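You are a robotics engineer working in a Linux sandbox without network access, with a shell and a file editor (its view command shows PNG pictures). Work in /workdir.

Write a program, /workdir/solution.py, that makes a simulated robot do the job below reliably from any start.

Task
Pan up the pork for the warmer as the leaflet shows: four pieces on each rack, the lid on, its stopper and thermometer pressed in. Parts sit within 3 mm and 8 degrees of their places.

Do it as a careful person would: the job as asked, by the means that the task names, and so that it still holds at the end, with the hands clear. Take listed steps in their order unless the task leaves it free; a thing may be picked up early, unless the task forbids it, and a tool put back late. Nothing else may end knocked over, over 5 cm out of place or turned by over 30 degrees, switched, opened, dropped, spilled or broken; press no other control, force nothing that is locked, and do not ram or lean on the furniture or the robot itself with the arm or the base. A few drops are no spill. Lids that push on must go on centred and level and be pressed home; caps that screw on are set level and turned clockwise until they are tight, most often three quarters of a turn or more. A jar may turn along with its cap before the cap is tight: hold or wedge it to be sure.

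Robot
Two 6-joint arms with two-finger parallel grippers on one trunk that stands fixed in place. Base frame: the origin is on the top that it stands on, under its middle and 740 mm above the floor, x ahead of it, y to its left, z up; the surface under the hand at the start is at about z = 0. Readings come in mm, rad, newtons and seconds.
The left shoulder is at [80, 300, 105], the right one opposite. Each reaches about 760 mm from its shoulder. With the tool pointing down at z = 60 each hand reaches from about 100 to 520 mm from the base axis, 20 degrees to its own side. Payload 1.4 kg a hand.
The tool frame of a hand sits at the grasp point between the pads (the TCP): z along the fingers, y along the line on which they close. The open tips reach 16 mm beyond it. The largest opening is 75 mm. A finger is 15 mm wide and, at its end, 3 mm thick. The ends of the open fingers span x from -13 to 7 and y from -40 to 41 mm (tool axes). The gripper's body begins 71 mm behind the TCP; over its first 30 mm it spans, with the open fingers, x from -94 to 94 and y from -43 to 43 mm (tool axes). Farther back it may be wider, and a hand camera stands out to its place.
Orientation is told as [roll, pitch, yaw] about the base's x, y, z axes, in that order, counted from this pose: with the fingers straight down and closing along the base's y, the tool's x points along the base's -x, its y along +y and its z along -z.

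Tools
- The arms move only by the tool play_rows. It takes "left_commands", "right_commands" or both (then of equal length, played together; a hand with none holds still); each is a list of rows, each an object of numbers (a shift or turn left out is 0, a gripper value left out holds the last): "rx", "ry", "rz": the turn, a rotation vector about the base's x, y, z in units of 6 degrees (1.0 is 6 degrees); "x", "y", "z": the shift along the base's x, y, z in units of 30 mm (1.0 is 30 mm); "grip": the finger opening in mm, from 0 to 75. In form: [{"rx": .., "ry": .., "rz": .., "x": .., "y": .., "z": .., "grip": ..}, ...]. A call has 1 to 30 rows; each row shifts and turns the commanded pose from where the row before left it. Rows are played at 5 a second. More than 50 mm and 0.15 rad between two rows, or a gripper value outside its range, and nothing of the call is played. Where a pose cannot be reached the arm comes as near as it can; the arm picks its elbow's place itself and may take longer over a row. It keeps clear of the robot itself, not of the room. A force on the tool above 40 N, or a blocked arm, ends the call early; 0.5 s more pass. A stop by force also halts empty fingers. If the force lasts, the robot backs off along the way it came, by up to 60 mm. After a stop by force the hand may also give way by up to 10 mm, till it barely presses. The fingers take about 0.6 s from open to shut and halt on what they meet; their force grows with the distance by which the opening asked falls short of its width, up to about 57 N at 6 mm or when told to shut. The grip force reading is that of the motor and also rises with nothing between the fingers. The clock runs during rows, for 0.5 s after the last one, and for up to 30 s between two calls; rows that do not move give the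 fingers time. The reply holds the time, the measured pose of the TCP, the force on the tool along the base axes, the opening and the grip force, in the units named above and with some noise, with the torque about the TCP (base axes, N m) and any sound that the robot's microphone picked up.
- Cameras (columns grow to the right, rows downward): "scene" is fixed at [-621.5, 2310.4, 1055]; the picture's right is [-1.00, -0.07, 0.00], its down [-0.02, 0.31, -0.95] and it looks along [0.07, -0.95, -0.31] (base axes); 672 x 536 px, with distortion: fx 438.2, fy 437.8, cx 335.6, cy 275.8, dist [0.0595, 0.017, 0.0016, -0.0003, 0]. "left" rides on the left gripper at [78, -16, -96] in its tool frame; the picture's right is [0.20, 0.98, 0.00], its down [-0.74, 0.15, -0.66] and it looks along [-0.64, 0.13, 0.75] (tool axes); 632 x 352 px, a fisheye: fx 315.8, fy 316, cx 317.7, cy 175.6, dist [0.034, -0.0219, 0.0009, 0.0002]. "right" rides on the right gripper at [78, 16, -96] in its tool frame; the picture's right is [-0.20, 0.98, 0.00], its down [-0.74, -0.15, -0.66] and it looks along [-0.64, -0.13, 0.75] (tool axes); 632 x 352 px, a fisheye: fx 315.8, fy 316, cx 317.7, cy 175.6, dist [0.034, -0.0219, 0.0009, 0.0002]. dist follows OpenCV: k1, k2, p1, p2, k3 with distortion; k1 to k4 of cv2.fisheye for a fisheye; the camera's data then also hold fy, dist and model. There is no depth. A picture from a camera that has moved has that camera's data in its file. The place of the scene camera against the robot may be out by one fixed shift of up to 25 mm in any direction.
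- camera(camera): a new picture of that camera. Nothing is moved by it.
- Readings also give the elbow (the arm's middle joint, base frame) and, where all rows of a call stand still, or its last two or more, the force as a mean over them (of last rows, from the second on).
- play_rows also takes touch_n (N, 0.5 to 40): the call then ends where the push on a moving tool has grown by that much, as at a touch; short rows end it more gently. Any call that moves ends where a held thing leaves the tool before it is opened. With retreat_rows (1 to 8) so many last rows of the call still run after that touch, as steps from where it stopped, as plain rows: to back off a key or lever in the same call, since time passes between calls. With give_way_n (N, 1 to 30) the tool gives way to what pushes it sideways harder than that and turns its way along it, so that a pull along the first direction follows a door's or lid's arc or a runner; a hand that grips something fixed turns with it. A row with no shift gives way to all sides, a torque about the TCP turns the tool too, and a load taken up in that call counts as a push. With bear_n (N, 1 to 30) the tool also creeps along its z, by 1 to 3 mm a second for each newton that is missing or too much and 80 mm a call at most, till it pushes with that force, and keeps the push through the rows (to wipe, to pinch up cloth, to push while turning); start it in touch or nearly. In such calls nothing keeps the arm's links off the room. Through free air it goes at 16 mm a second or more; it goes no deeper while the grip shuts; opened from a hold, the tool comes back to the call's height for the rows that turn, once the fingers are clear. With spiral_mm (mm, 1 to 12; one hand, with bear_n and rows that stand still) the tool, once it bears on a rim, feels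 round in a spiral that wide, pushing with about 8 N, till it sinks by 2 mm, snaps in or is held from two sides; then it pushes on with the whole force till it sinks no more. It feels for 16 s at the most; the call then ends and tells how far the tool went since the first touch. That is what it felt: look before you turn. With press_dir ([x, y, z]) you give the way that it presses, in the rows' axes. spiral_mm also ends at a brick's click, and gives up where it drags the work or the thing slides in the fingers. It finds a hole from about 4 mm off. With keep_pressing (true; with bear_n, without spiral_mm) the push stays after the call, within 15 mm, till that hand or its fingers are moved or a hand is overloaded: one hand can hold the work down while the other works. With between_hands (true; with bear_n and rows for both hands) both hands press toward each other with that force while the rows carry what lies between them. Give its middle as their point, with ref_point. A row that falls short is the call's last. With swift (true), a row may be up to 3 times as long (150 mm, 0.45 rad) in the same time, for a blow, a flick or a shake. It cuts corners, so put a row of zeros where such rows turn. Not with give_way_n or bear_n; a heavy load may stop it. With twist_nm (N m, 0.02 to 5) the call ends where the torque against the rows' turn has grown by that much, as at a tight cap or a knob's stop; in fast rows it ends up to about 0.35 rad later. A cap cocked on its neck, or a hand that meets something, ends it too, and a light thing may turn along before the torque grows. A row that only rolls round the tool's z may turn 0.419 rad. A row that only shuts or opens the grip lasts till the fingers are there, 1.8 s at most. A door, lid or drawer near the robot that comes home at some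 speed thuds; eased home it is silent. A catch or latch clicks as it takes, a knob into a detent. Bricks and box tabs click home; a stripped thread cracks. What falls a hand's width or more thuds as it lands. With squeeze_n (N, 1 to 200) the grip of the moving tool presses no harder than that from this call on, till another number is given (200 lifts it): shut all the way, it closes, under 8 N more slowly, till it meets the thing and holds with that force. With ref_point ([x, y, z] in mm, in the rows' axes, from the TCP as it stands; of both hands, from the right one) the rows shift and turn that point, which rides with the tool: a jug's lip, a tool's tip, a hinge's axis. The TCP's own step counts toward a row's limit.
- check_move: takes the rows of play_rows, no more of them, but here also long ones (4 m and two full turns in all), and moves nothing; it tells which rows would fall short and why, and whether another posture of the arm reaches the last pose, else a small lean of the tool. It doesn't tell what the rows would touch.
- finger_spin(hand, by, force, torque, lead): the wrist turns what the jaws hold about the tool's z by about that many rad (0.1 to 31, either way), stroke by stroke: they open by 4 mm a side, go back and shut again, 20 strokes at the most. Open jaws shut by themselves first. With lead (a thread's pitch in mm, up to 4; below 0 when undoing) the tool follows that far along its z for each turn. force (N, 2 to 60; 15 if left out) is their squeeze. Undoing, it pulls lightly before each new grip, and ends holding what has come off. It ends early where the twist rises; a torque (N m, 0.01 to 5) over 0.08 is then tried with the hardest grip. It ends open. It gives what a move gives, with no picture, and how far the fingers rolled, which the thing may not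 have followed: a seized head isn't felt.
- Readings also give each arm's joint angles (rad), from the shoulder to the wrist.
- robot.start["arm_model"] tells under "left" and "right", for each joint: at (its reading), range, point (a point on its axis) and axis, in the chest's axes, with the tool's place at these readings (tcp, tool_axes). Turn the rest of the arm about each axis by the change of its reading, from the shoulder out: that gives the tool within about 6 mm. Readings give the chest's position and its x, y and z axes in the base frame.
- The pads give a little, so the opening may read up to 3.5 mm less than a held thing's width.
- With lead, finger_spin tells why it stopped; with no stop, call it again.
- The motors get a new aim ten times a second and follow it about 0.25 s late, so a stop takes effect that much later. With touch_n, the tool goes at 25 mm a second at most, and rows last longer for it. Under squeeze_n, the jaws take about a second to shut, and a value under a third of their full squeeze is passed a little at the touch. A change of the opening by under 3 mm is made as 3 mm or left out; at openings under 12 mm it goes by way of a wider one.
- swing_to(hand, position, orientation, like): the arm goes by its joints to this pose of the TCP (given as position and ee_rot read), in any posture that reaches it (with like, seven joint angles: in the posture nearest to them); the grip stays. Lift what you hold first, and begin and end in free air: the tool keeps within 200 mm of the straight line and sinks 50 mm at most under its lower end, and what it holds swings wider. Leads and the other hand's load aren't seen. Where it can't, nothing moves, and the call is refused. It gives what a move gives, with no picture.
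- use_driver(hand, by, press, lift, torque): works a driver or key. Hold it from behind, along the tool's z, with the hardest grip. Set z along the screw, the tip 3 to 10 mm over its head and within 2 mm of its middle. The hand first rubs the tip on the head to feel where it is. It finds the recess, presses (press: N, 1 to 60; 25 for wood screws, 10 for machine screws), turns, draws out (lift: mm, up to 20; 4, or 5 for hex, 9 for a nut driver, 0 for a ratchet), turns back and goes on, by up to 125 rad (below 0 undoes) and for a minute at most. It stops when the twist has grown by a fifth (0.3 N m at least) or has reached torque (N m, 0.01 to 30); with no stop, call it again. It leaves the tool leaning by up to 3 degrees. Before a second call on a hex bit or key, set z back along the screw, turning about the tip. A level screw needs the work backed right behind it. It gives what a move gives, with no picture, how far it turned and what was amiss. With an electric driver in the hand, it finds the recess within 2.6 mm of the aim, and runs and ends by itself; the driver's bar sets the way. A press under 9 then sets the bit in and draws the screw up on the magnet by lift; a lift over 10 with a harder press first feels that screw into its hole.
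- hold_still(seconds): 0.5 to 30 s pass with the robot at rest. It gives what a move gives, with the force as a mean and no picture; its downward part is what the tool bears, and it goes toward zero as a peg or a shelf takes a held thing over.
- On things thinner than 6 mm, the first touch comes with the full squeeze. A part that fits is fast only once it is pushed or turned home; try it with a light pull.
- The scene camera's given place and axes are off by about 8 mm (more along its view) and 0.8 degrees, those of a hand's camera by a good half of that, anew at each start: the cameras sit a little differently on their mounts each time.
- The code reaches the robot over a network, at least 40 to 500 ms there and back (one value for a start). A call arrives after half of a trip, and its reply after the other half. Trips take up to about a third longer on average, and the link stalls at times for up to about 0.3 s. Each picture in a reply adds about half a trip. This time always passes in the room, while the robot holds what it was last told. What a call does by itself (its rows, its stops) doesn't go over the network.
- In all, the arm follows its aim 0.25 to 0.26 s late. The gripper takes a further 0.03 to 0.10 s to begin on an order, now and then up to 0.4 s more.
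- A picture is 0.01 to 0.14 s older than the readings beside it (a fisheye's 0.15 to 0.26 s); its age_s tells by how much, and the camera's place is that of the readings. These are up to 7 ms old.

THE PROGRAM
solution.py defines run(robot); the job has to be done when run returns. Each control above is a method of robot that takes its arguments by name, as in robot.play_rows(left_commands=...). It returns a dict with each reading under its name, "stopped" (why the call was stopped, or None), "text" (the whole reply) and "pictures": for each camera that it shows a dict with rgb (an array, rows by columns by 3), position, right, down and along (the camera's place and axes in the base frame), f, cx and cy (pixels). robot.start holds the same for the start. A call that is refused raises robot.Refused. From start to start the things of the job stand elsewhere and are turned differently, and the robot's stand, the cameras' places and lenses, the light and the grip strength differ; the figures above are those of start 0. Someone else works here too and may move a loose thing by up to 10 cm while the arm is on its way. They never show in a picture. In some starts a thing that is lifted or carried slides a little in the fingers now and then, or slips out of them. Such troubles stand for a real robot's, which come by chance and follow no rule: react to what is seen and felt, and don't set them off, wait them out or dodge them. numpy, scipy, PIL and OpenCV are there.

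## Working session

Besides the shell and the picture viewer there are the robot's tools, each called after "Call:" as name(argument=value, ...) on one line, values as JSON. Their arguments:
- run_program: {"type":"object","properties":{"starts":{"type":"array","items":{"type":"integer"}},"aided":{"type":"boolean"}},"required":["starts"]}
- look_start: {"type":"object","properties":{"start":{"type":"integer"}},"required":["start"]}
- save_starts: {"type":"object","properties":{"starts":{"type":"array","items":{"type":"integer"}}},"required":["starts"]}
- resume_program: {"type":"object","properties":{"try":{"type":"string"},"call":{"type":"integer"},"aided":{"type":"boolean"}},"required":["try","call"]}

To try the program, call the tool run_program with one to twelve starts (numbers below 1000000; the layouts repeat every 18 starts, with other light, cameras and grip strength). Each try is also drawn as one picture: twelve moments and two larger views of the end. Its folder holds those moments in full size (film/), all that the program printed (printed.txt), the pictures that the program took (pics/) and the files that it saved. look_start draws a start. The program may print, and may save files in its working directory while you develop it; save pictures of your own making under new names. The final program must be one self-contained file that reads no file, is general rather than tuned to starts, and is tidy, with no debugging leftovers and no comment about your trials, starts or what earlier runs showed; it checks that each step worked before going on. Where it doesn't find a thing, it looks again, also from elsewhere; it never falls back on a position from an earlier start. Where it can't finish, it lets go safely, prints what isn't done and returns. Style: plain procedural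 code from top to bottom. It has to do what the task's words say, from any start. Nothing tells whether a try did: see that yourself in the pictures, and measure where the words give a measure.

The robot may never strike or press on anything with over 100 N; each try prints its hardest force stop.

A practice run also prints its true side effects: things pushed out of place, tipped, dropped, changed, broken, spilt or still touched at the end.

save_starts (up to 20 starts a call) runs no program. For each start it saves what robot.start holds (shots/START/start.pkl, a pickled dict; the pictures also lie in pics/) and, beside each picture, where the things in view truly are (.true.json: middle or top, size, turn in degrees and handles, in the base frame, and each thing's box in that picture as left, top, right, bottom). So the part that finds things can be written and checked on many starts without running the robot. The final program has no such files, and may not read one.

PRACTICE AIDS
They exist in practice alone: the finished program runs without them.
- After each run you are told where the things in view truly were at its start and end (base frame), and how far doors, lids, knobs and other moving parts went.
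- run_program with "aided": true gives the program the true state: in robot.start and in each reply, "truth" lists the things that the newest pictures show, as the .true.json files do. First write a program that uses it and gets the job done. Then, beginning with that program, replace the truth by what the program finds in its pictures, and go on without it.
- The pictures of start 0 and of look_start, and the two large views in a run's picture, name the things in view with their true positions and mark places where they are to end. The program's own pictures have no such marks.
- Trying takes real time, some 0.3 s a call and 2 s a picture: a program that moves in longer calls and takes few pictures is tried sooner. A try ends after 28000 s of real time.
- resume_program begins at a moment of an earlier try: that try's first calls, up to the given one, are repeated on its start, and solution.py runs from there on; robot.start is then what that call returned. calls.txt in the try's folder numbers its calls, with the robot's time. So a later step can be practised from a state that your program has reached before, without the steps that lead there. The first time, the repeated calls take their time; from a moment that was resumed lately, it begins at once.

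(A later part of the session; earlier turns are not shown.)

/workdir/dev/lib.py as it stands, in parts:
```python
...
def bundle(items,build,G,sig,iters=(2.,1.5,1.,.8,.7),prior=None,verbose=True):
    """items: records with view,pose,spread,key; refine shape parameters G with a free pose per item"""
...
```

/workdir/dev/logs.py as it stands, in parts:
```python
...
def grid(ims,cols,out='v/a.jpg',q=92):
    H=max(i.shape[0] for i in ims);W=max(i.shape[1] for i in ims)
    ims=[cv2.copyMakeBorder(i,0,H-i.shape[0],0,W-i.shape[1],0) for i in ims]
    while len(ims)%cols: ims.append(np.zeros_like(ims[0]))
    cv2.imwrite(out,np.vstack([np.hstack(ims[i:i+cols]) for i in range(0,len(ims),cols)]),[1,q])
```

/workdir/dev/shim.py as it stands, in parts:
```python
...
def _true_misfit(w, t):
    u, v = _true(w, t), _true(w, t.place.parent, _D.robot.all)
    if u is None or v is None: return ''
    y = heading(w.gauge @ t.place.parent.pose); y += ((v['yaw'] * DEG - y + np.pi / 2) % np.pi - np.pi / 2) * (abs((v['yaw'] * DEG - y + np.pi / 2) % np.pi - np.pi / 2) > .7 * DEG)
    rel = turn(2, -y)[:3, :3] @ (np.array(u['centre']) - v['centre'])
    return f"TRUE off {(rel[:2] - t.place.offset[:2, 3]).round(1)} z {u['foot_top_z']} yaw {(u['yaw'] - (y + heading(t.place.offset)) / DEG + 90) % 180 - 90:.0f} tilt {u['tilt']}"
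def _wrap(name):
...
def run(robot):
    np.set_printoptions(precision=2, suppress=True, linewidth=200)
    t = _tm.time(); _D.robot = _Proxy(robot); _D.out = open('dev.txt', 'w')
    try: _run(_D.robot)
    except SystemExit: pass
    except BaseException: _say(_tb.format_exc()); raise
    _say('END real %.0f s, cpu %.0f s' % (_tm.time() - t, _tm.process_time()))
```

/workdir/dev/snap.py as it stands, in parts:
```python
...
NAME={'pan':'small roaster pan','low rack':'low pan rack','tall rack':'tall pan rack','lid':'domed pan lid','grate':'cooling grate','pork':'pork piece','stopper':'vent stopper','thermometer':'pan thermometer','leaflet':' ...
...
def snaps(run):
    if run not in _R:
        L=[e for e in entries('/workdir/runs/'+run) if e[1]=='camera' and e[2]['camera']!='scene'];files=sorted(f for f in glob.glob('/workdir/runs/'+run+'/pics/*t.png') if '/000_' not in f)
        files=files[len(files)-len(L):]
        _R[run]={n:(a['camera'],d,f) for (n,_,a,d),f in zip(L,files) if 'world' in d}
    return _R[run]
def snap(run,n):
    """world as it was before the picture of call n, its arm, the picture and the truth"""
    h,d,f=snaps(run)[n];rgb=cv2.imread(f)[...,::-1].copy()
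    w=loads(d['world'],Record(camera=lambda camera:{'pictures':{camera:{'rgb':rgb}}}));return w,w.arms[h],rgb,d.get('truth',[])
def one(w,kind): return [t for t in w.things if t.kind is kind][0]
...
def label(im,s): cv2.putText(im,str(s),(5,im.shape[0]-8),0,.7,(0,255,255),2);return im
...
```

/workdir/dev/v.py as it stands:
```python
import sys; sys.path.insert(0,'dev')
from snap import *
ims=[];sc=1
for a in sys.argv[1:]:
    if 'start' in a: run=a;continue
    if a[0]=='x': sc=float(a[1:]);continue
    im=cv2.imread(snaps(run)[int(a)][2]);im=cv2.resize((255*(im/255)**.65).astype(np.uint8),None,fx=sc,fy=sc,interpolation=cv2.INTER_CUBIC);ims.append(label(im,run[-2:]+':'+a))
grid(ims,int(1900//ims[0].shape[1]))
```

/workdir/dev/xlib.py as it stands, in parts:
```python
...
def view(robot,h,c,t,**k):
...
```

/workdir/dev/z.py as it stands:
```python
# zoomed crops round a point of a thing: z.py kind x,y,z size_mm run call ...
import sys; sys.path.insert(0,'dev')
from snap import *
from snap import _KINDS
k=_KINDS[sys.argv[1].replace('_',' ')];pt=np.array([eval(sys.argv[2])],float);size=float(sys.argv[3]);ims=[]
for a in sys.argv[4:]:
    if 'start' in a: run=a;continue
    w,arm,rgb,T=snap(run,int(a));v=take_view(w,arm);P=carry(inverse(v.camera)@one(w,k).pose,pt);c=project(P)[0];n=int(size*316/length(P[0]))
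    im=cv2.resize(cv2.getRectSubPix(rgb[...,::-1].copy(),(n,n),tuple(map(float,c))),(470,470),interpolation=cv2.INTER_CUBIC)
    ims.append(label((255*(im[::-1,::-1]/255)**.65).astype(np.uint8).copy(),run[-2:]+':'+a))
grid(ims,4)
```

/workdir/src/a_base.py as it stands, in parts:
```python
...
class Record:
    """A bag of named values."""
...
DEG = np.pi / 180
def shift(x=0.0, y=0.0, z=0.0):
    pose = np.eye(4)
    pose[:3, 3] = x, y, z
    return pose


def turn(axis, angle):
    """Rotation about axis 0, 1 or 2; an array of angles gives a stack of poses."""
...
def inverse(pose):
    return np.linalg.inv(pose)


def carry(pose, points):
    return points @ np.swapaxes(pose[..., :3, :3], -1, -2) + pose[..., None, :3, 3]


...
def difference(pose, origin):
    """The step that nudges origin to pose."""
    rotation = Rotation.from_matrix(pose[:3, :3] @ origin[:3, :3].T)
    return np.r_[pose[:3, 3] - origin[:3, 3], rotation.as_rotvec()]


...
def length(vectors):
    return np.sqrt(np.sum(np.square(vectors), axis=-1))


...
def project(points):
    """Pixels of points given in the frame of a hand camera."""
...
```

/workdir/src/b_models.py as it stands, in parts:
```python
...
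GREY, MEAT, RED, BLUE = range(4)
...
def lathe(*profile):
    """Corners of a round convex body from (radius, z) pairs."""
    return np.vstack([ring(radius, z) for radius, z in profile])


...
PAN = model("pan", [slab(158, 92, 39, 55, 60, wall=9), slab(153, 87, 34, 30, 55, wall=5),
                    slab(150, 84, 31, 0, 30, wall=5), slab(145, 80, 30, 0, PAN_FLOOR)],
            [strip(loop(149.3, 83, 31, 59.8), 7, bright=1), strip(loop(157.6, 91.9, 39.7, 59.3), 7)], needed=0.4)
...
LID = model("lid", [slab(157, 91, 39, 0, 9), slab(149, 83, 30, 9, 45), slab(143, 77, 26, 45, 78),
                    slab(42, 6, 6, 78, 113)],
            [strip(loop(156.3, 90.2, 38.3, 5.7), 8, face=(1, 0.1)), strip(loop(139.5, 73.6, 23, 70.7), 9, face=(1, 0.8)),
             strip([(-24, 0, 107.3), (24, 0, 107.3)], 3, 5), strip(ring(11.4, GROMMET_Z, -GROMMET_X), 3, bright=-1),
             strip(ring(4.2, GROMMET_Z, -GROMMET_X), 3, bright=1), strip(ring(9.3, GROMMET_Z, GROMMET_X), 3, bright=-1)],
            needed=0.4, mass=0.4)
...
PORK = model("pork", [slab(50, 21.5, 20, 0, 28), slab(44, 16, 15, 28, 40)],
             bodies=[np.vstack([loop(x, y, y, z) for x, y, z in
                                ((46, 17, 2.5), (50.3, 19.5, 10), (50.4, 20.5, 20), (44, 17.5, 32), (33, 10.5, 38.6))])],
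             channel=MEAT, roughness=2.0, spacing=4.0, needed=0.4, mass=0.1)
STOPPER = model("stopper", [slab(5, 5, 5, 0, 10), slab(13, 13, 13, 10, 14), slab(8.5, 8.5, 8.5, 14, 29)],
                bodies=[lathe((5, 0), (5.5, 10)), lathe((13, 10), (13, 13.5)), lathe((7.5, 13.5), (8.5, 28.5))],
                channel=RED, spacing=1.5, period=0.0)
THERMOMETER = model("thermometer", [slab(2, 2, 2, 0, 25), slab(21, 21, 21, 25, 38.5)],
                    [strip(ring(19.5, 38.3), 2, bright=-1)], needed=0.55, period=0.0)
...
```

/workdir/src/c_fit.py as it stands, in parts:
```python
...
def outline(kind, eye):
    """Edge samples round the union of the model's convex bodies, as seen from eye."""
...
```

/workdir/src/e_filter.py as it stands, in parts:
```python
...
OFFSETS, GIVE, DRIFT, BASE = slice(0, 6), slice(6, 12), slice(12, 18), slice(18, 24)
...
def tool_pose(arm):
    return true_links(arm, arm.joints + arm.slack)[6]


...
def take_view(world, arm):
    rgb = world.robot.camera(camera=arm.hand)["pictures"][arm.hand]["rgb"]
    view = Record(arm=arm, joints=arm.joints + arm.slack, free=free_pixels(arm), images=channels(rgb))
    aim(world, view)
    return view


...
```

```bash
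cd /workdir; python3 dev/z.py lid 0,0,85 230 008_start9 52 90 008_start4 44 47 84 86 113 142 && cp v/a.jpg v/b.jpg; python3 dev/v.py 008_start4 44 47 69 84 86 155 008_start9 44 47 73 88 90 102
```

```text
(no output)
```

View /workdir/v/b.jpg

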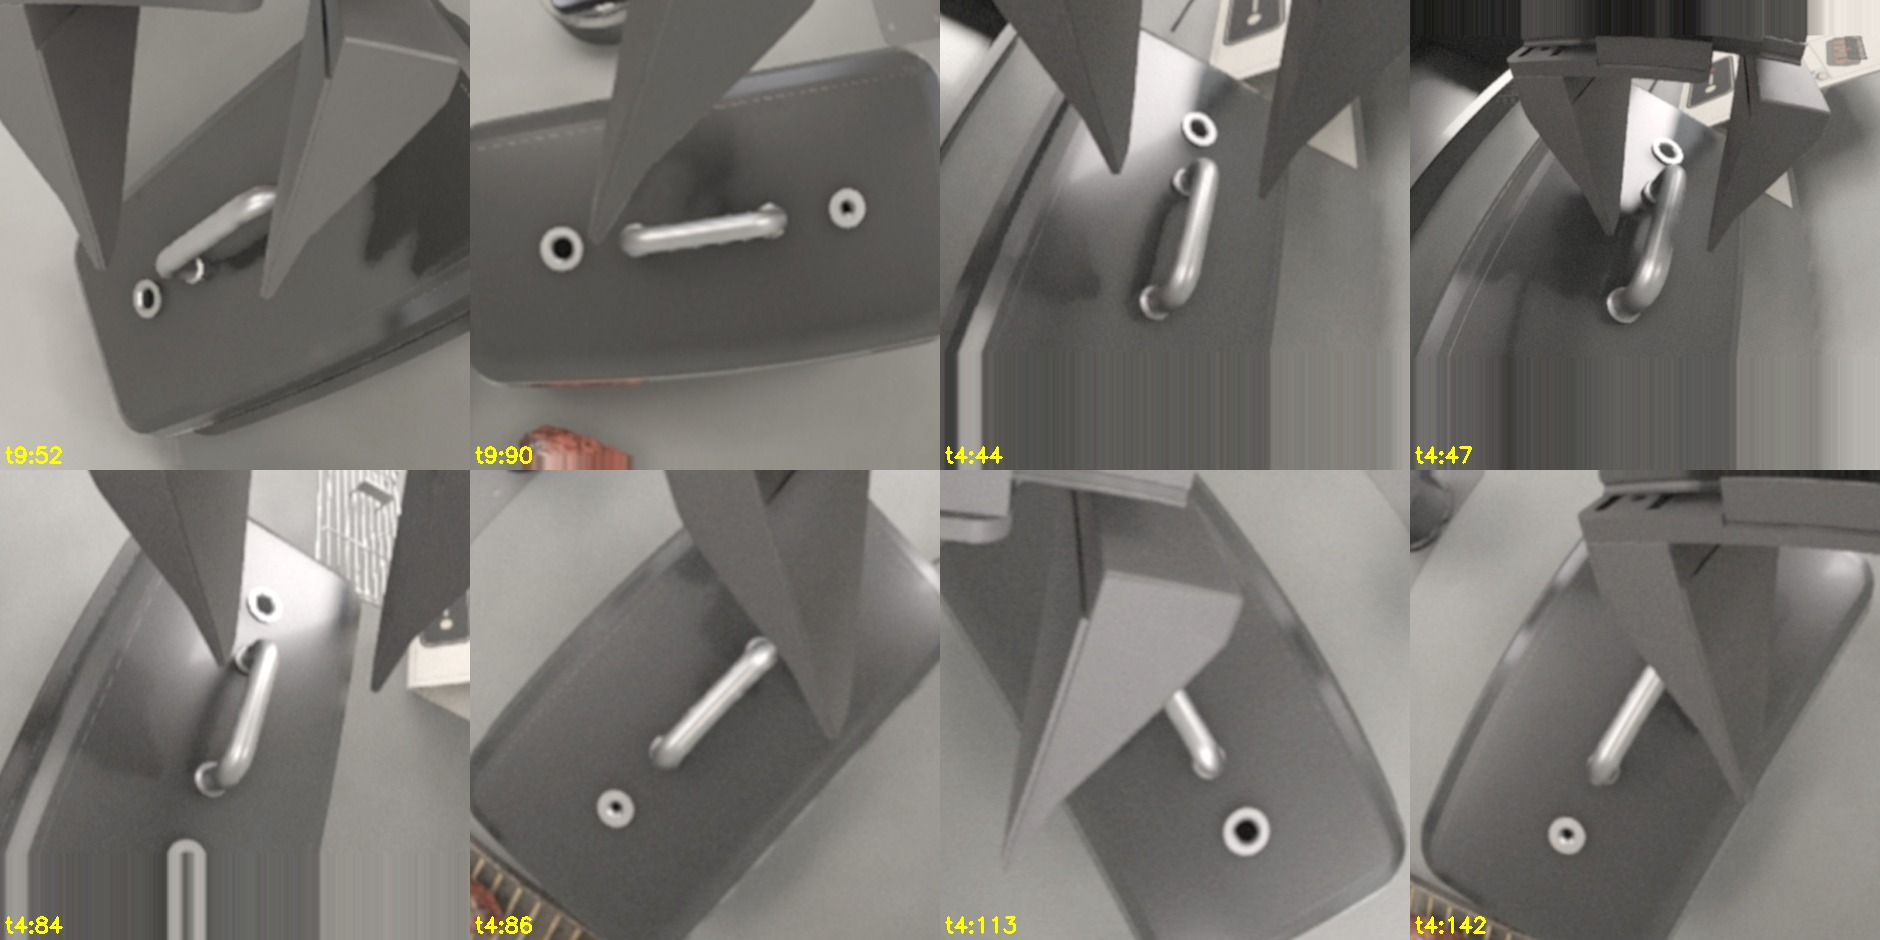

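View /workdir/v/a.jpg

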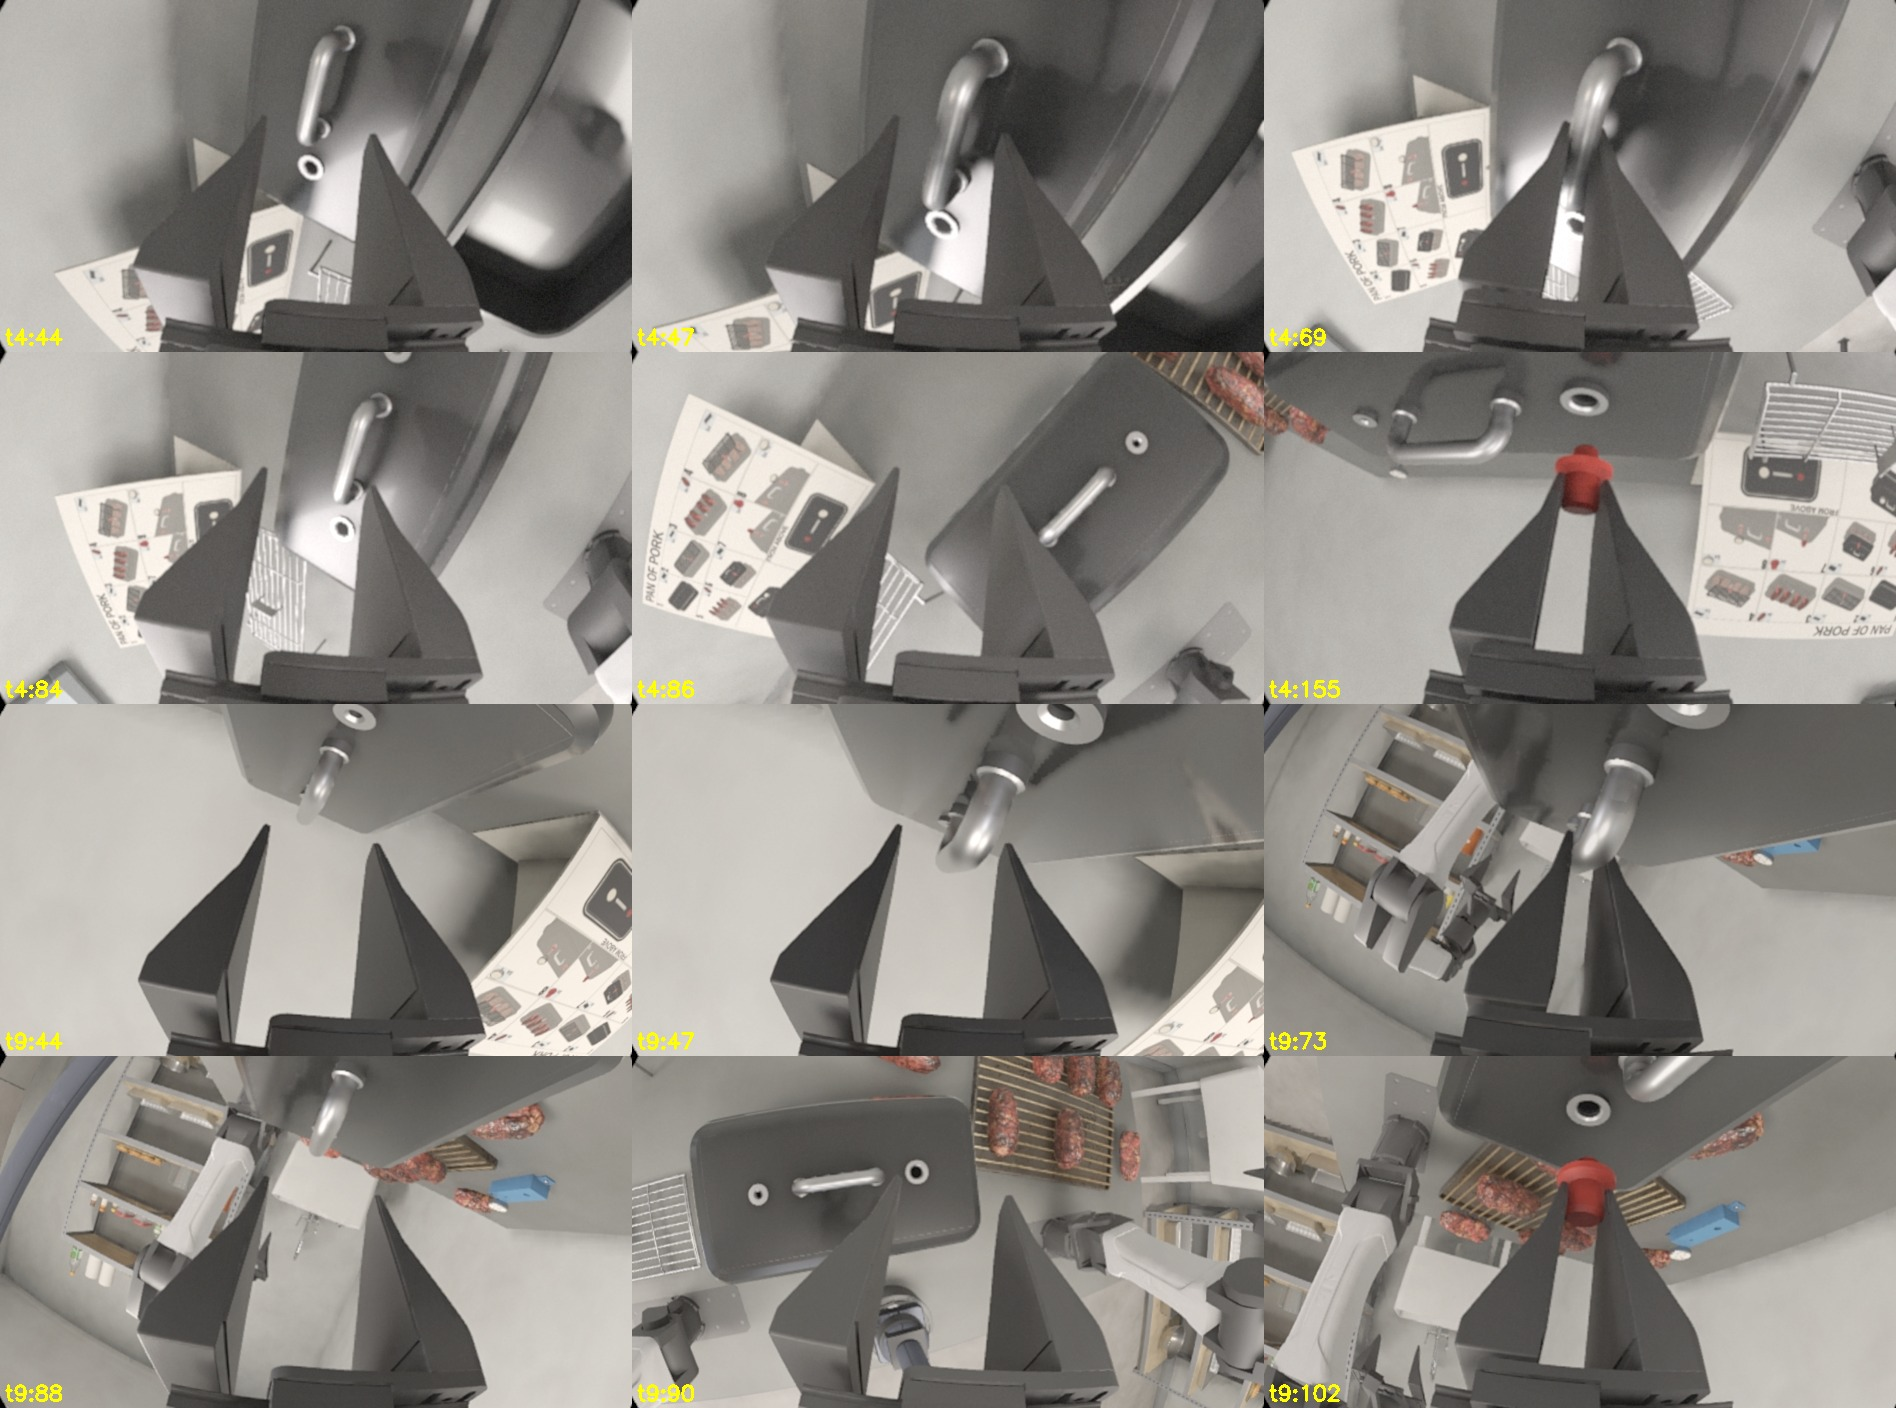

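```bash
cd /workdir; python3 dev/z.py stopper 0,0,14 60 008_start4 147 155 159 168 008_start9 93 96 102 105 114 008_start4 173 189 144 && cp v/a.jpg v/b.jpg; python3 dev/z.py thermometer 0,0,22 75 008_start9 117 120 126 130 138 143 008_start4 192 147
```

```text
(no output)
```

View /workdir/v/b.jpg

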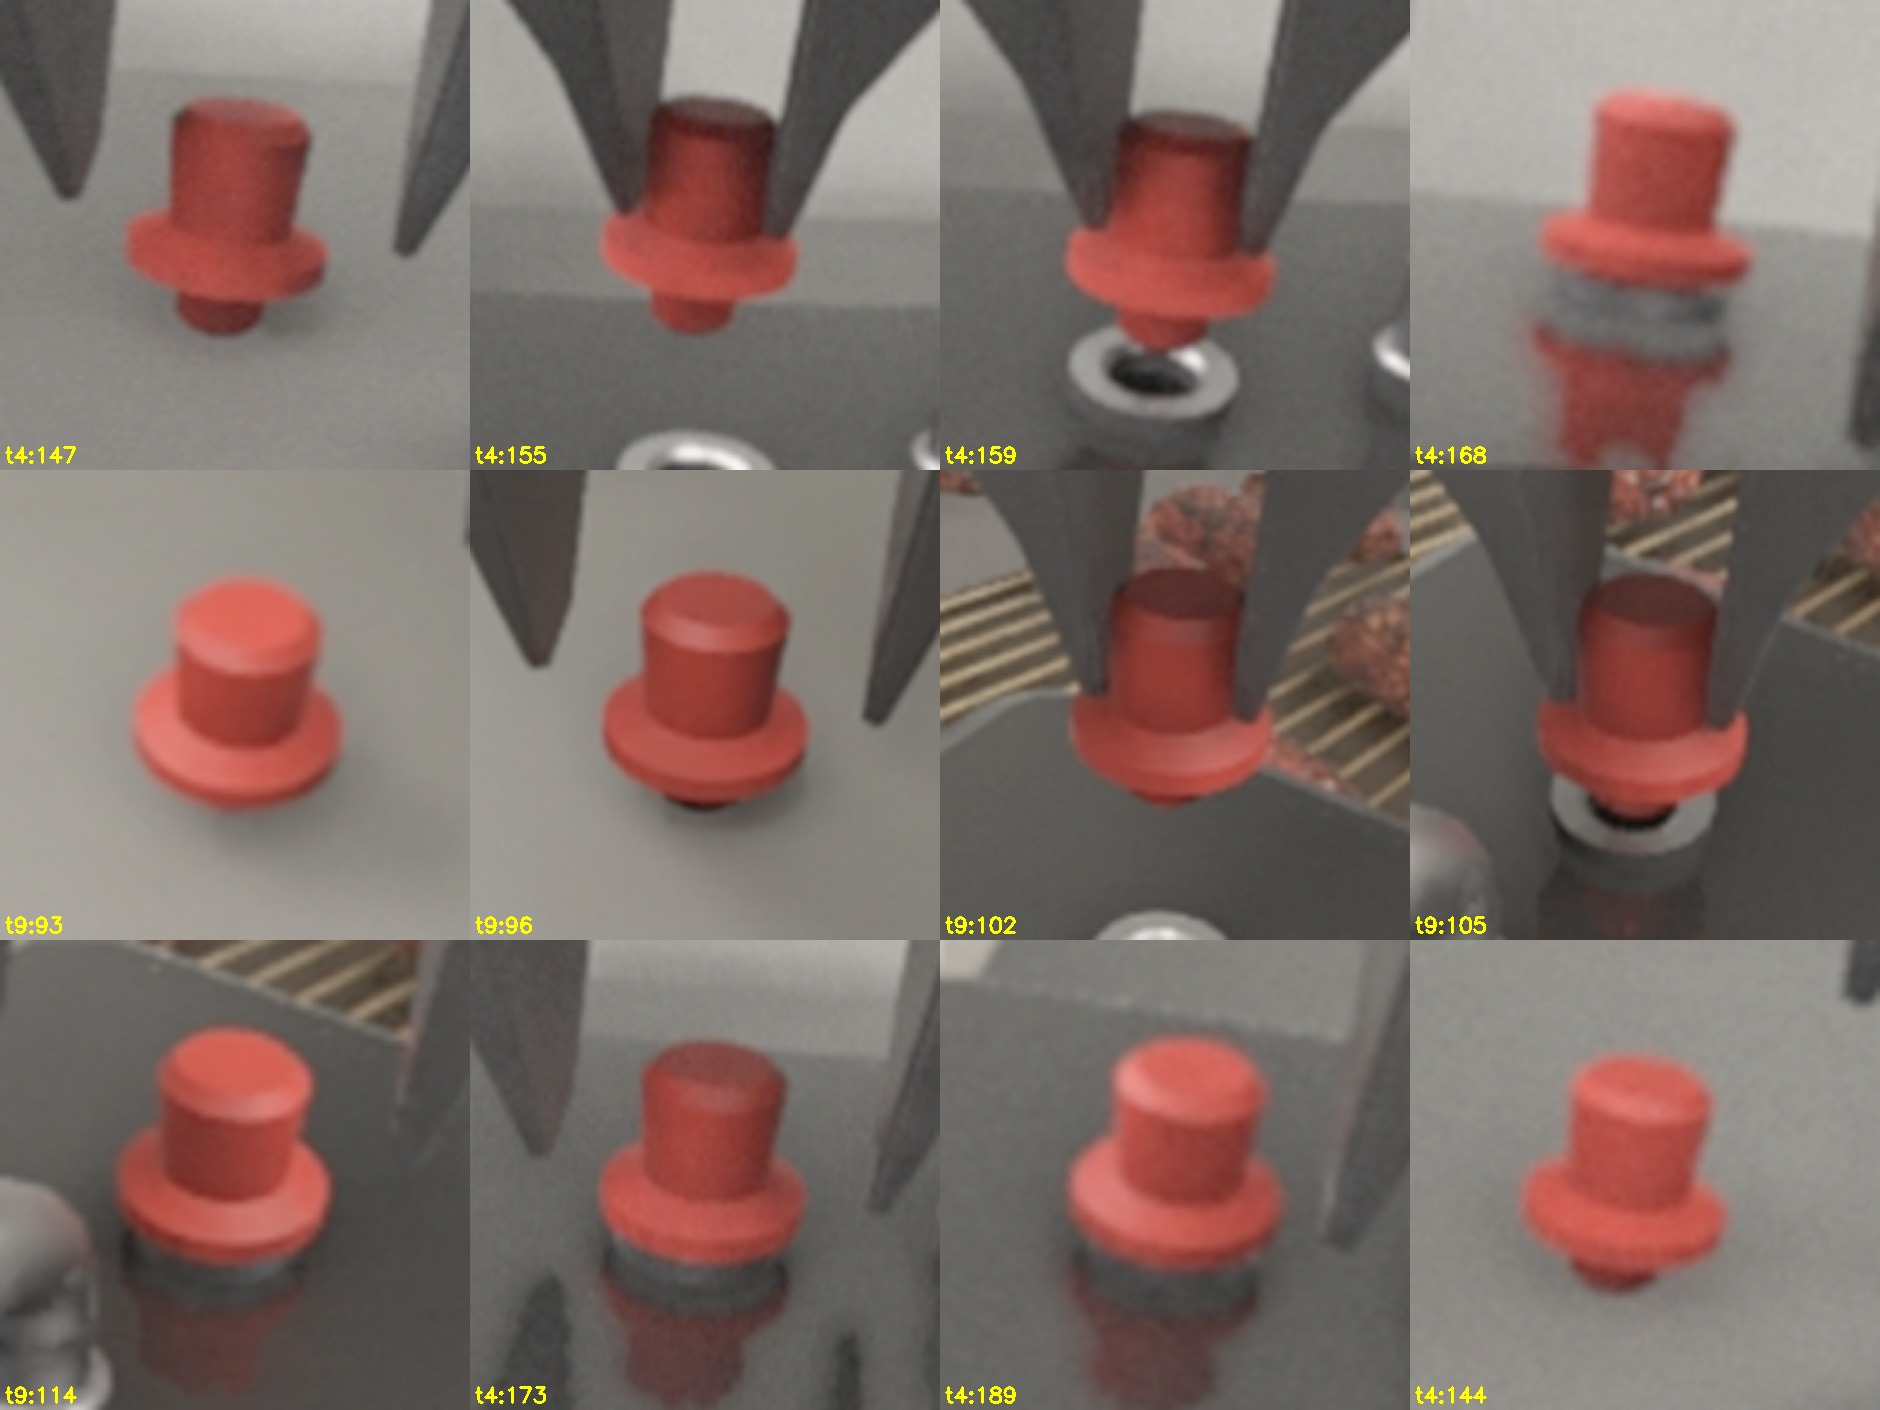

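View /workdir/v/a.jpg

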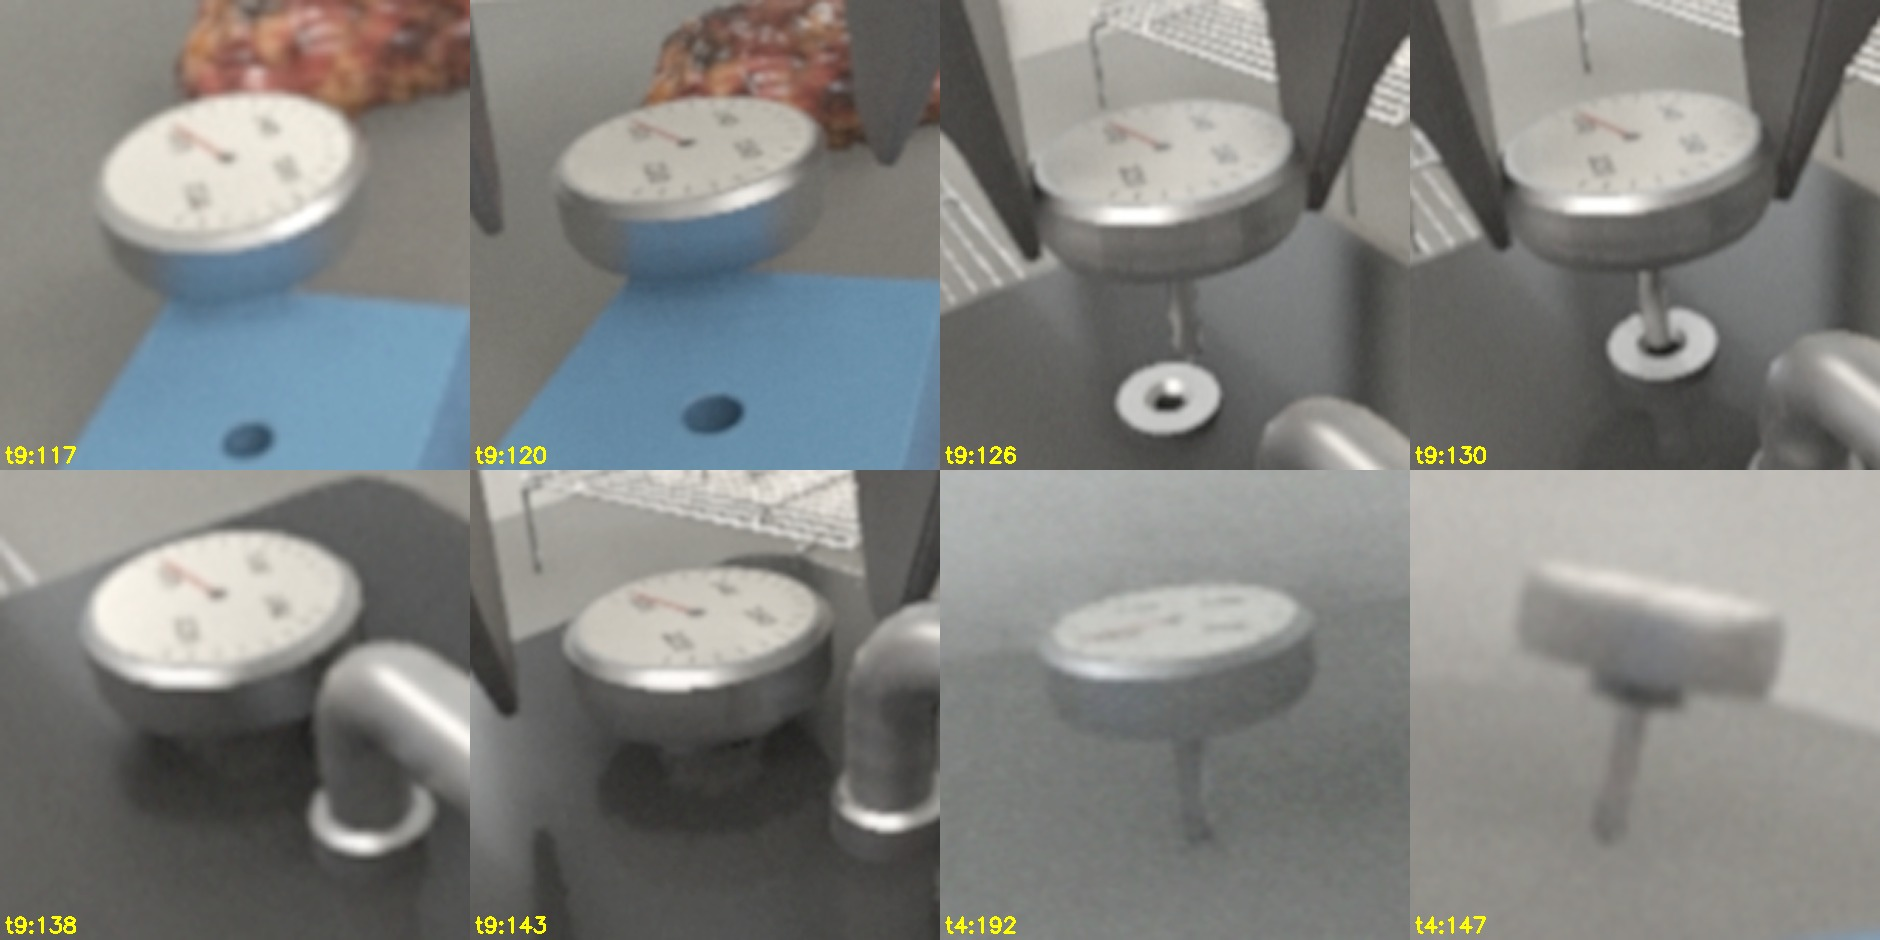

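```bash
cd /workdir; cat > dev/items.py <<'E'
# views of a kind with truth-based pose priors and the arm calibration of the survey
from snap import *
from snap import _KINDS
def true_pose(w0,u,kind):
    yaw=u['yaw']*DEG;return inverse(w0.gauge)@shift(u['centre'][0],u['centre'][1],u['foot_top_z'][0])@turn(2,yaw)
def items_of(run,kind,far=420,sig=(1.2,1.2,.7,.003,.003,.01),held=False):
    S=snaps(run);w0=snap(run,min(S))[0];out=[]
    for n in S:
        w,arm,rgb,T=snap(run,n);t=one(w,kind)
        us=[u for u in T if u['name']==NAME[kind.name]]
        if not us or (arm.held is t)!=held or us[0]['tilt']>(5 if held else 0): continue
        if arm.held and not held and arm.held.kind is LID: continue
        a0=w0.arms[arm.hand];arm.errors=a0.errors.copy();arm.errors[DRIFT]=0;arm.camera=a0.camera
        v=take_view(w,arm);p=true_pose(w0,us[0],kind)
        if length(p[:3,3]-v.camera[:3,3])>far: continue
        scr=[(true_pose(w0,u,k),k.slabs) for k in (PAN,LID,PORK,STOPPER,THERMOMETER) if k is not kind for u in T if u['name']==NAME[k.name]]
        if arm.held and not held: scr.append((tool_pose(arm)@arm.held.grip,arm.held.kind.slabs))
        out.append(Record(view=v,pose=p,true=p.copy(),spread=np.diag(sig)**2.,key=(run,n),screens=scr,n=f'{run[-2:]}:{n}',rgb=rgb,z=us[0]['foot_top_z'][0],T=T,w0=w0))
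    return out
def crops(items,point,size,cols=6,px=310,out='v/a.jpg'):
    ims=[]
    for it in items:
        if not hasattr(it,'edges'): continue
        P=carry(inverse(it.view.camera)@it.pose,np.array([point],float));c=project(P)[0];n=max(int(size*316/length(P[0])),8);sc=px/n
        im=cv2.resize(cv2.getRectSubPix(it.rgb[...,::-1].copy(),(n,n),tuple(map(float,c))),(px,px),interpolation=cv2.INTER_CUBIC);im=(255*(im/255)**.65).astype(np.uint8)
        for u,g in zip(project(carry(inverse(it.view.camera),it.edges[:,:3])),it.found):
            cv2.circle(im,tuple(np.round(((u-c)*sc+(px-1)/2)*8).astype(int).tolist()),9,(0,255,0) if g>.4 else (255,0,255),-1,cv2.LINE_AA,3)
        ims.append(label(im[::-1,::-1].copy(),it.n))
    grid(ims,cols,out)
def report(items):
    for it in items:
        if hasattr(it,'edges'):
            d=difference(it.pose,it.true);print(it.n,'d%.0f'%length(it.pose[:3,3]-it.view.camera[:3,3]),'%.2f/%.2f'%(it.seen.mean(),it.found.mean()),d[:3].round(1),end=' | ')
    D=np.array([difference(it.pose,it.true)[:3] for it in items if hasattr(it,'edges')]);print('\nmean',D.mean(0),'rms',D.std(0))
RUNS=('008_start2','008_start4','008_start9','008_start13')
E
cat > dev/w1.py <<'E'
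from items import *
items=[it for r in RUNS for it in items_of(r,STOPPER,330)]
print(len(items))
eyes={it.key:(inverse(it.pose)@it.view.camera)[:3,3] for it in items}
def build(G,key):
    k=Record(bodies=[lathe((G['r0']-.7,0),(G['r0'],1),(G['r0'],G['z1'])),lathe((G['r1'],G['z1']),(G['r1'],G['z2']),(G['r2'],G['z3'])),lathe((G['r2'],G['z3']),(G['r3'],G['z4']),(G['r4'],G['z5']))],spacing=1.5,channel=RED)
    return np.vstack(outline(k,eyes[key]))
G=dict(r0=5.5,z1=8,r1=13,z2=10.5,r2=7.7,z3=13,r3=8.5,z4=27,r4=7,z5=29)
G=bundle(items,build,G,{'*':1.5},iters=(4,3,3,2,2,1.5,1.5,1,1,.8,.7))
report(items);crops(sorted(items,key=lambda it:length(eyes[it.key]))[:24],(0,0,14),50)
E
OMP_NUM_THREADS=1 python3 dev/w1.py
```

```text
39
4 0.842; 3 0.946; 3 0.968; 2 0.959; 2 0.963; 1.5 0.948; 1.5 0.948; 1 0.909; 1 0.908; 0.8 0.874; 0.7 0.846; {'r0': 5.2, 'z1': 7.77, 'r1': 12.66, 'z2': 10.81, 'r2': 7.49, 'z3': 13.01, 'r3': 8.55, 'z4': 25.57, 'r4': 7.14, 'z5': 27.36}
t2:44 d267 0.58/0.98 [-0.6  0.5 -0.3] | t2:133 d197 1.00/0.85 [-1.   0.5 -0.7] | t2:136 d131 1.00/0.75 [-0.1  0.6 -1.3] | t4:144 d209 1.00/0.85 [ 1.1  1.9 -1.7] | t4:147 d142 1.00/0.78 [ 2.9  1.7 -1.6] | t4:168 d213 0.80/0.69 [ 2.  -1.   0.6] | t4:170 d200 0.93/0.67 [-1.1 -0.3  1.8] | t4:173 d143 0.89/0.86 [-0.  -0.5  0.1] | t4:189 d201 0.90/0.80 [-1.  -1.1  0.9] | t9:52 d286 0.40/0.95 [ 1.5  0.9 -0.1] | t9:62 d289 1.00/0.89 [ 0.  -0.3 -0.4] | t9:93 d215 1.00/0.96 [ 1.1 -0.4 -0.3] | t9:96 d142 1.00/0.92 [ 0.8 -0.9 -0.2] | t9:114 d184 0.82/0.66 [0.6 0.7 2.1] | t9:140 d163 0.21/0.95 [0.7 0.2 0.3] | 13:102 d209 1.00/0.87 [0.3 0.7 0.1] | 13:105 d142 0.57/0.95 [0.1 1.4 0.2] | 
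mean [ 0.44  0.28 -0.03] rms [1.06 0.89 0.99]
```

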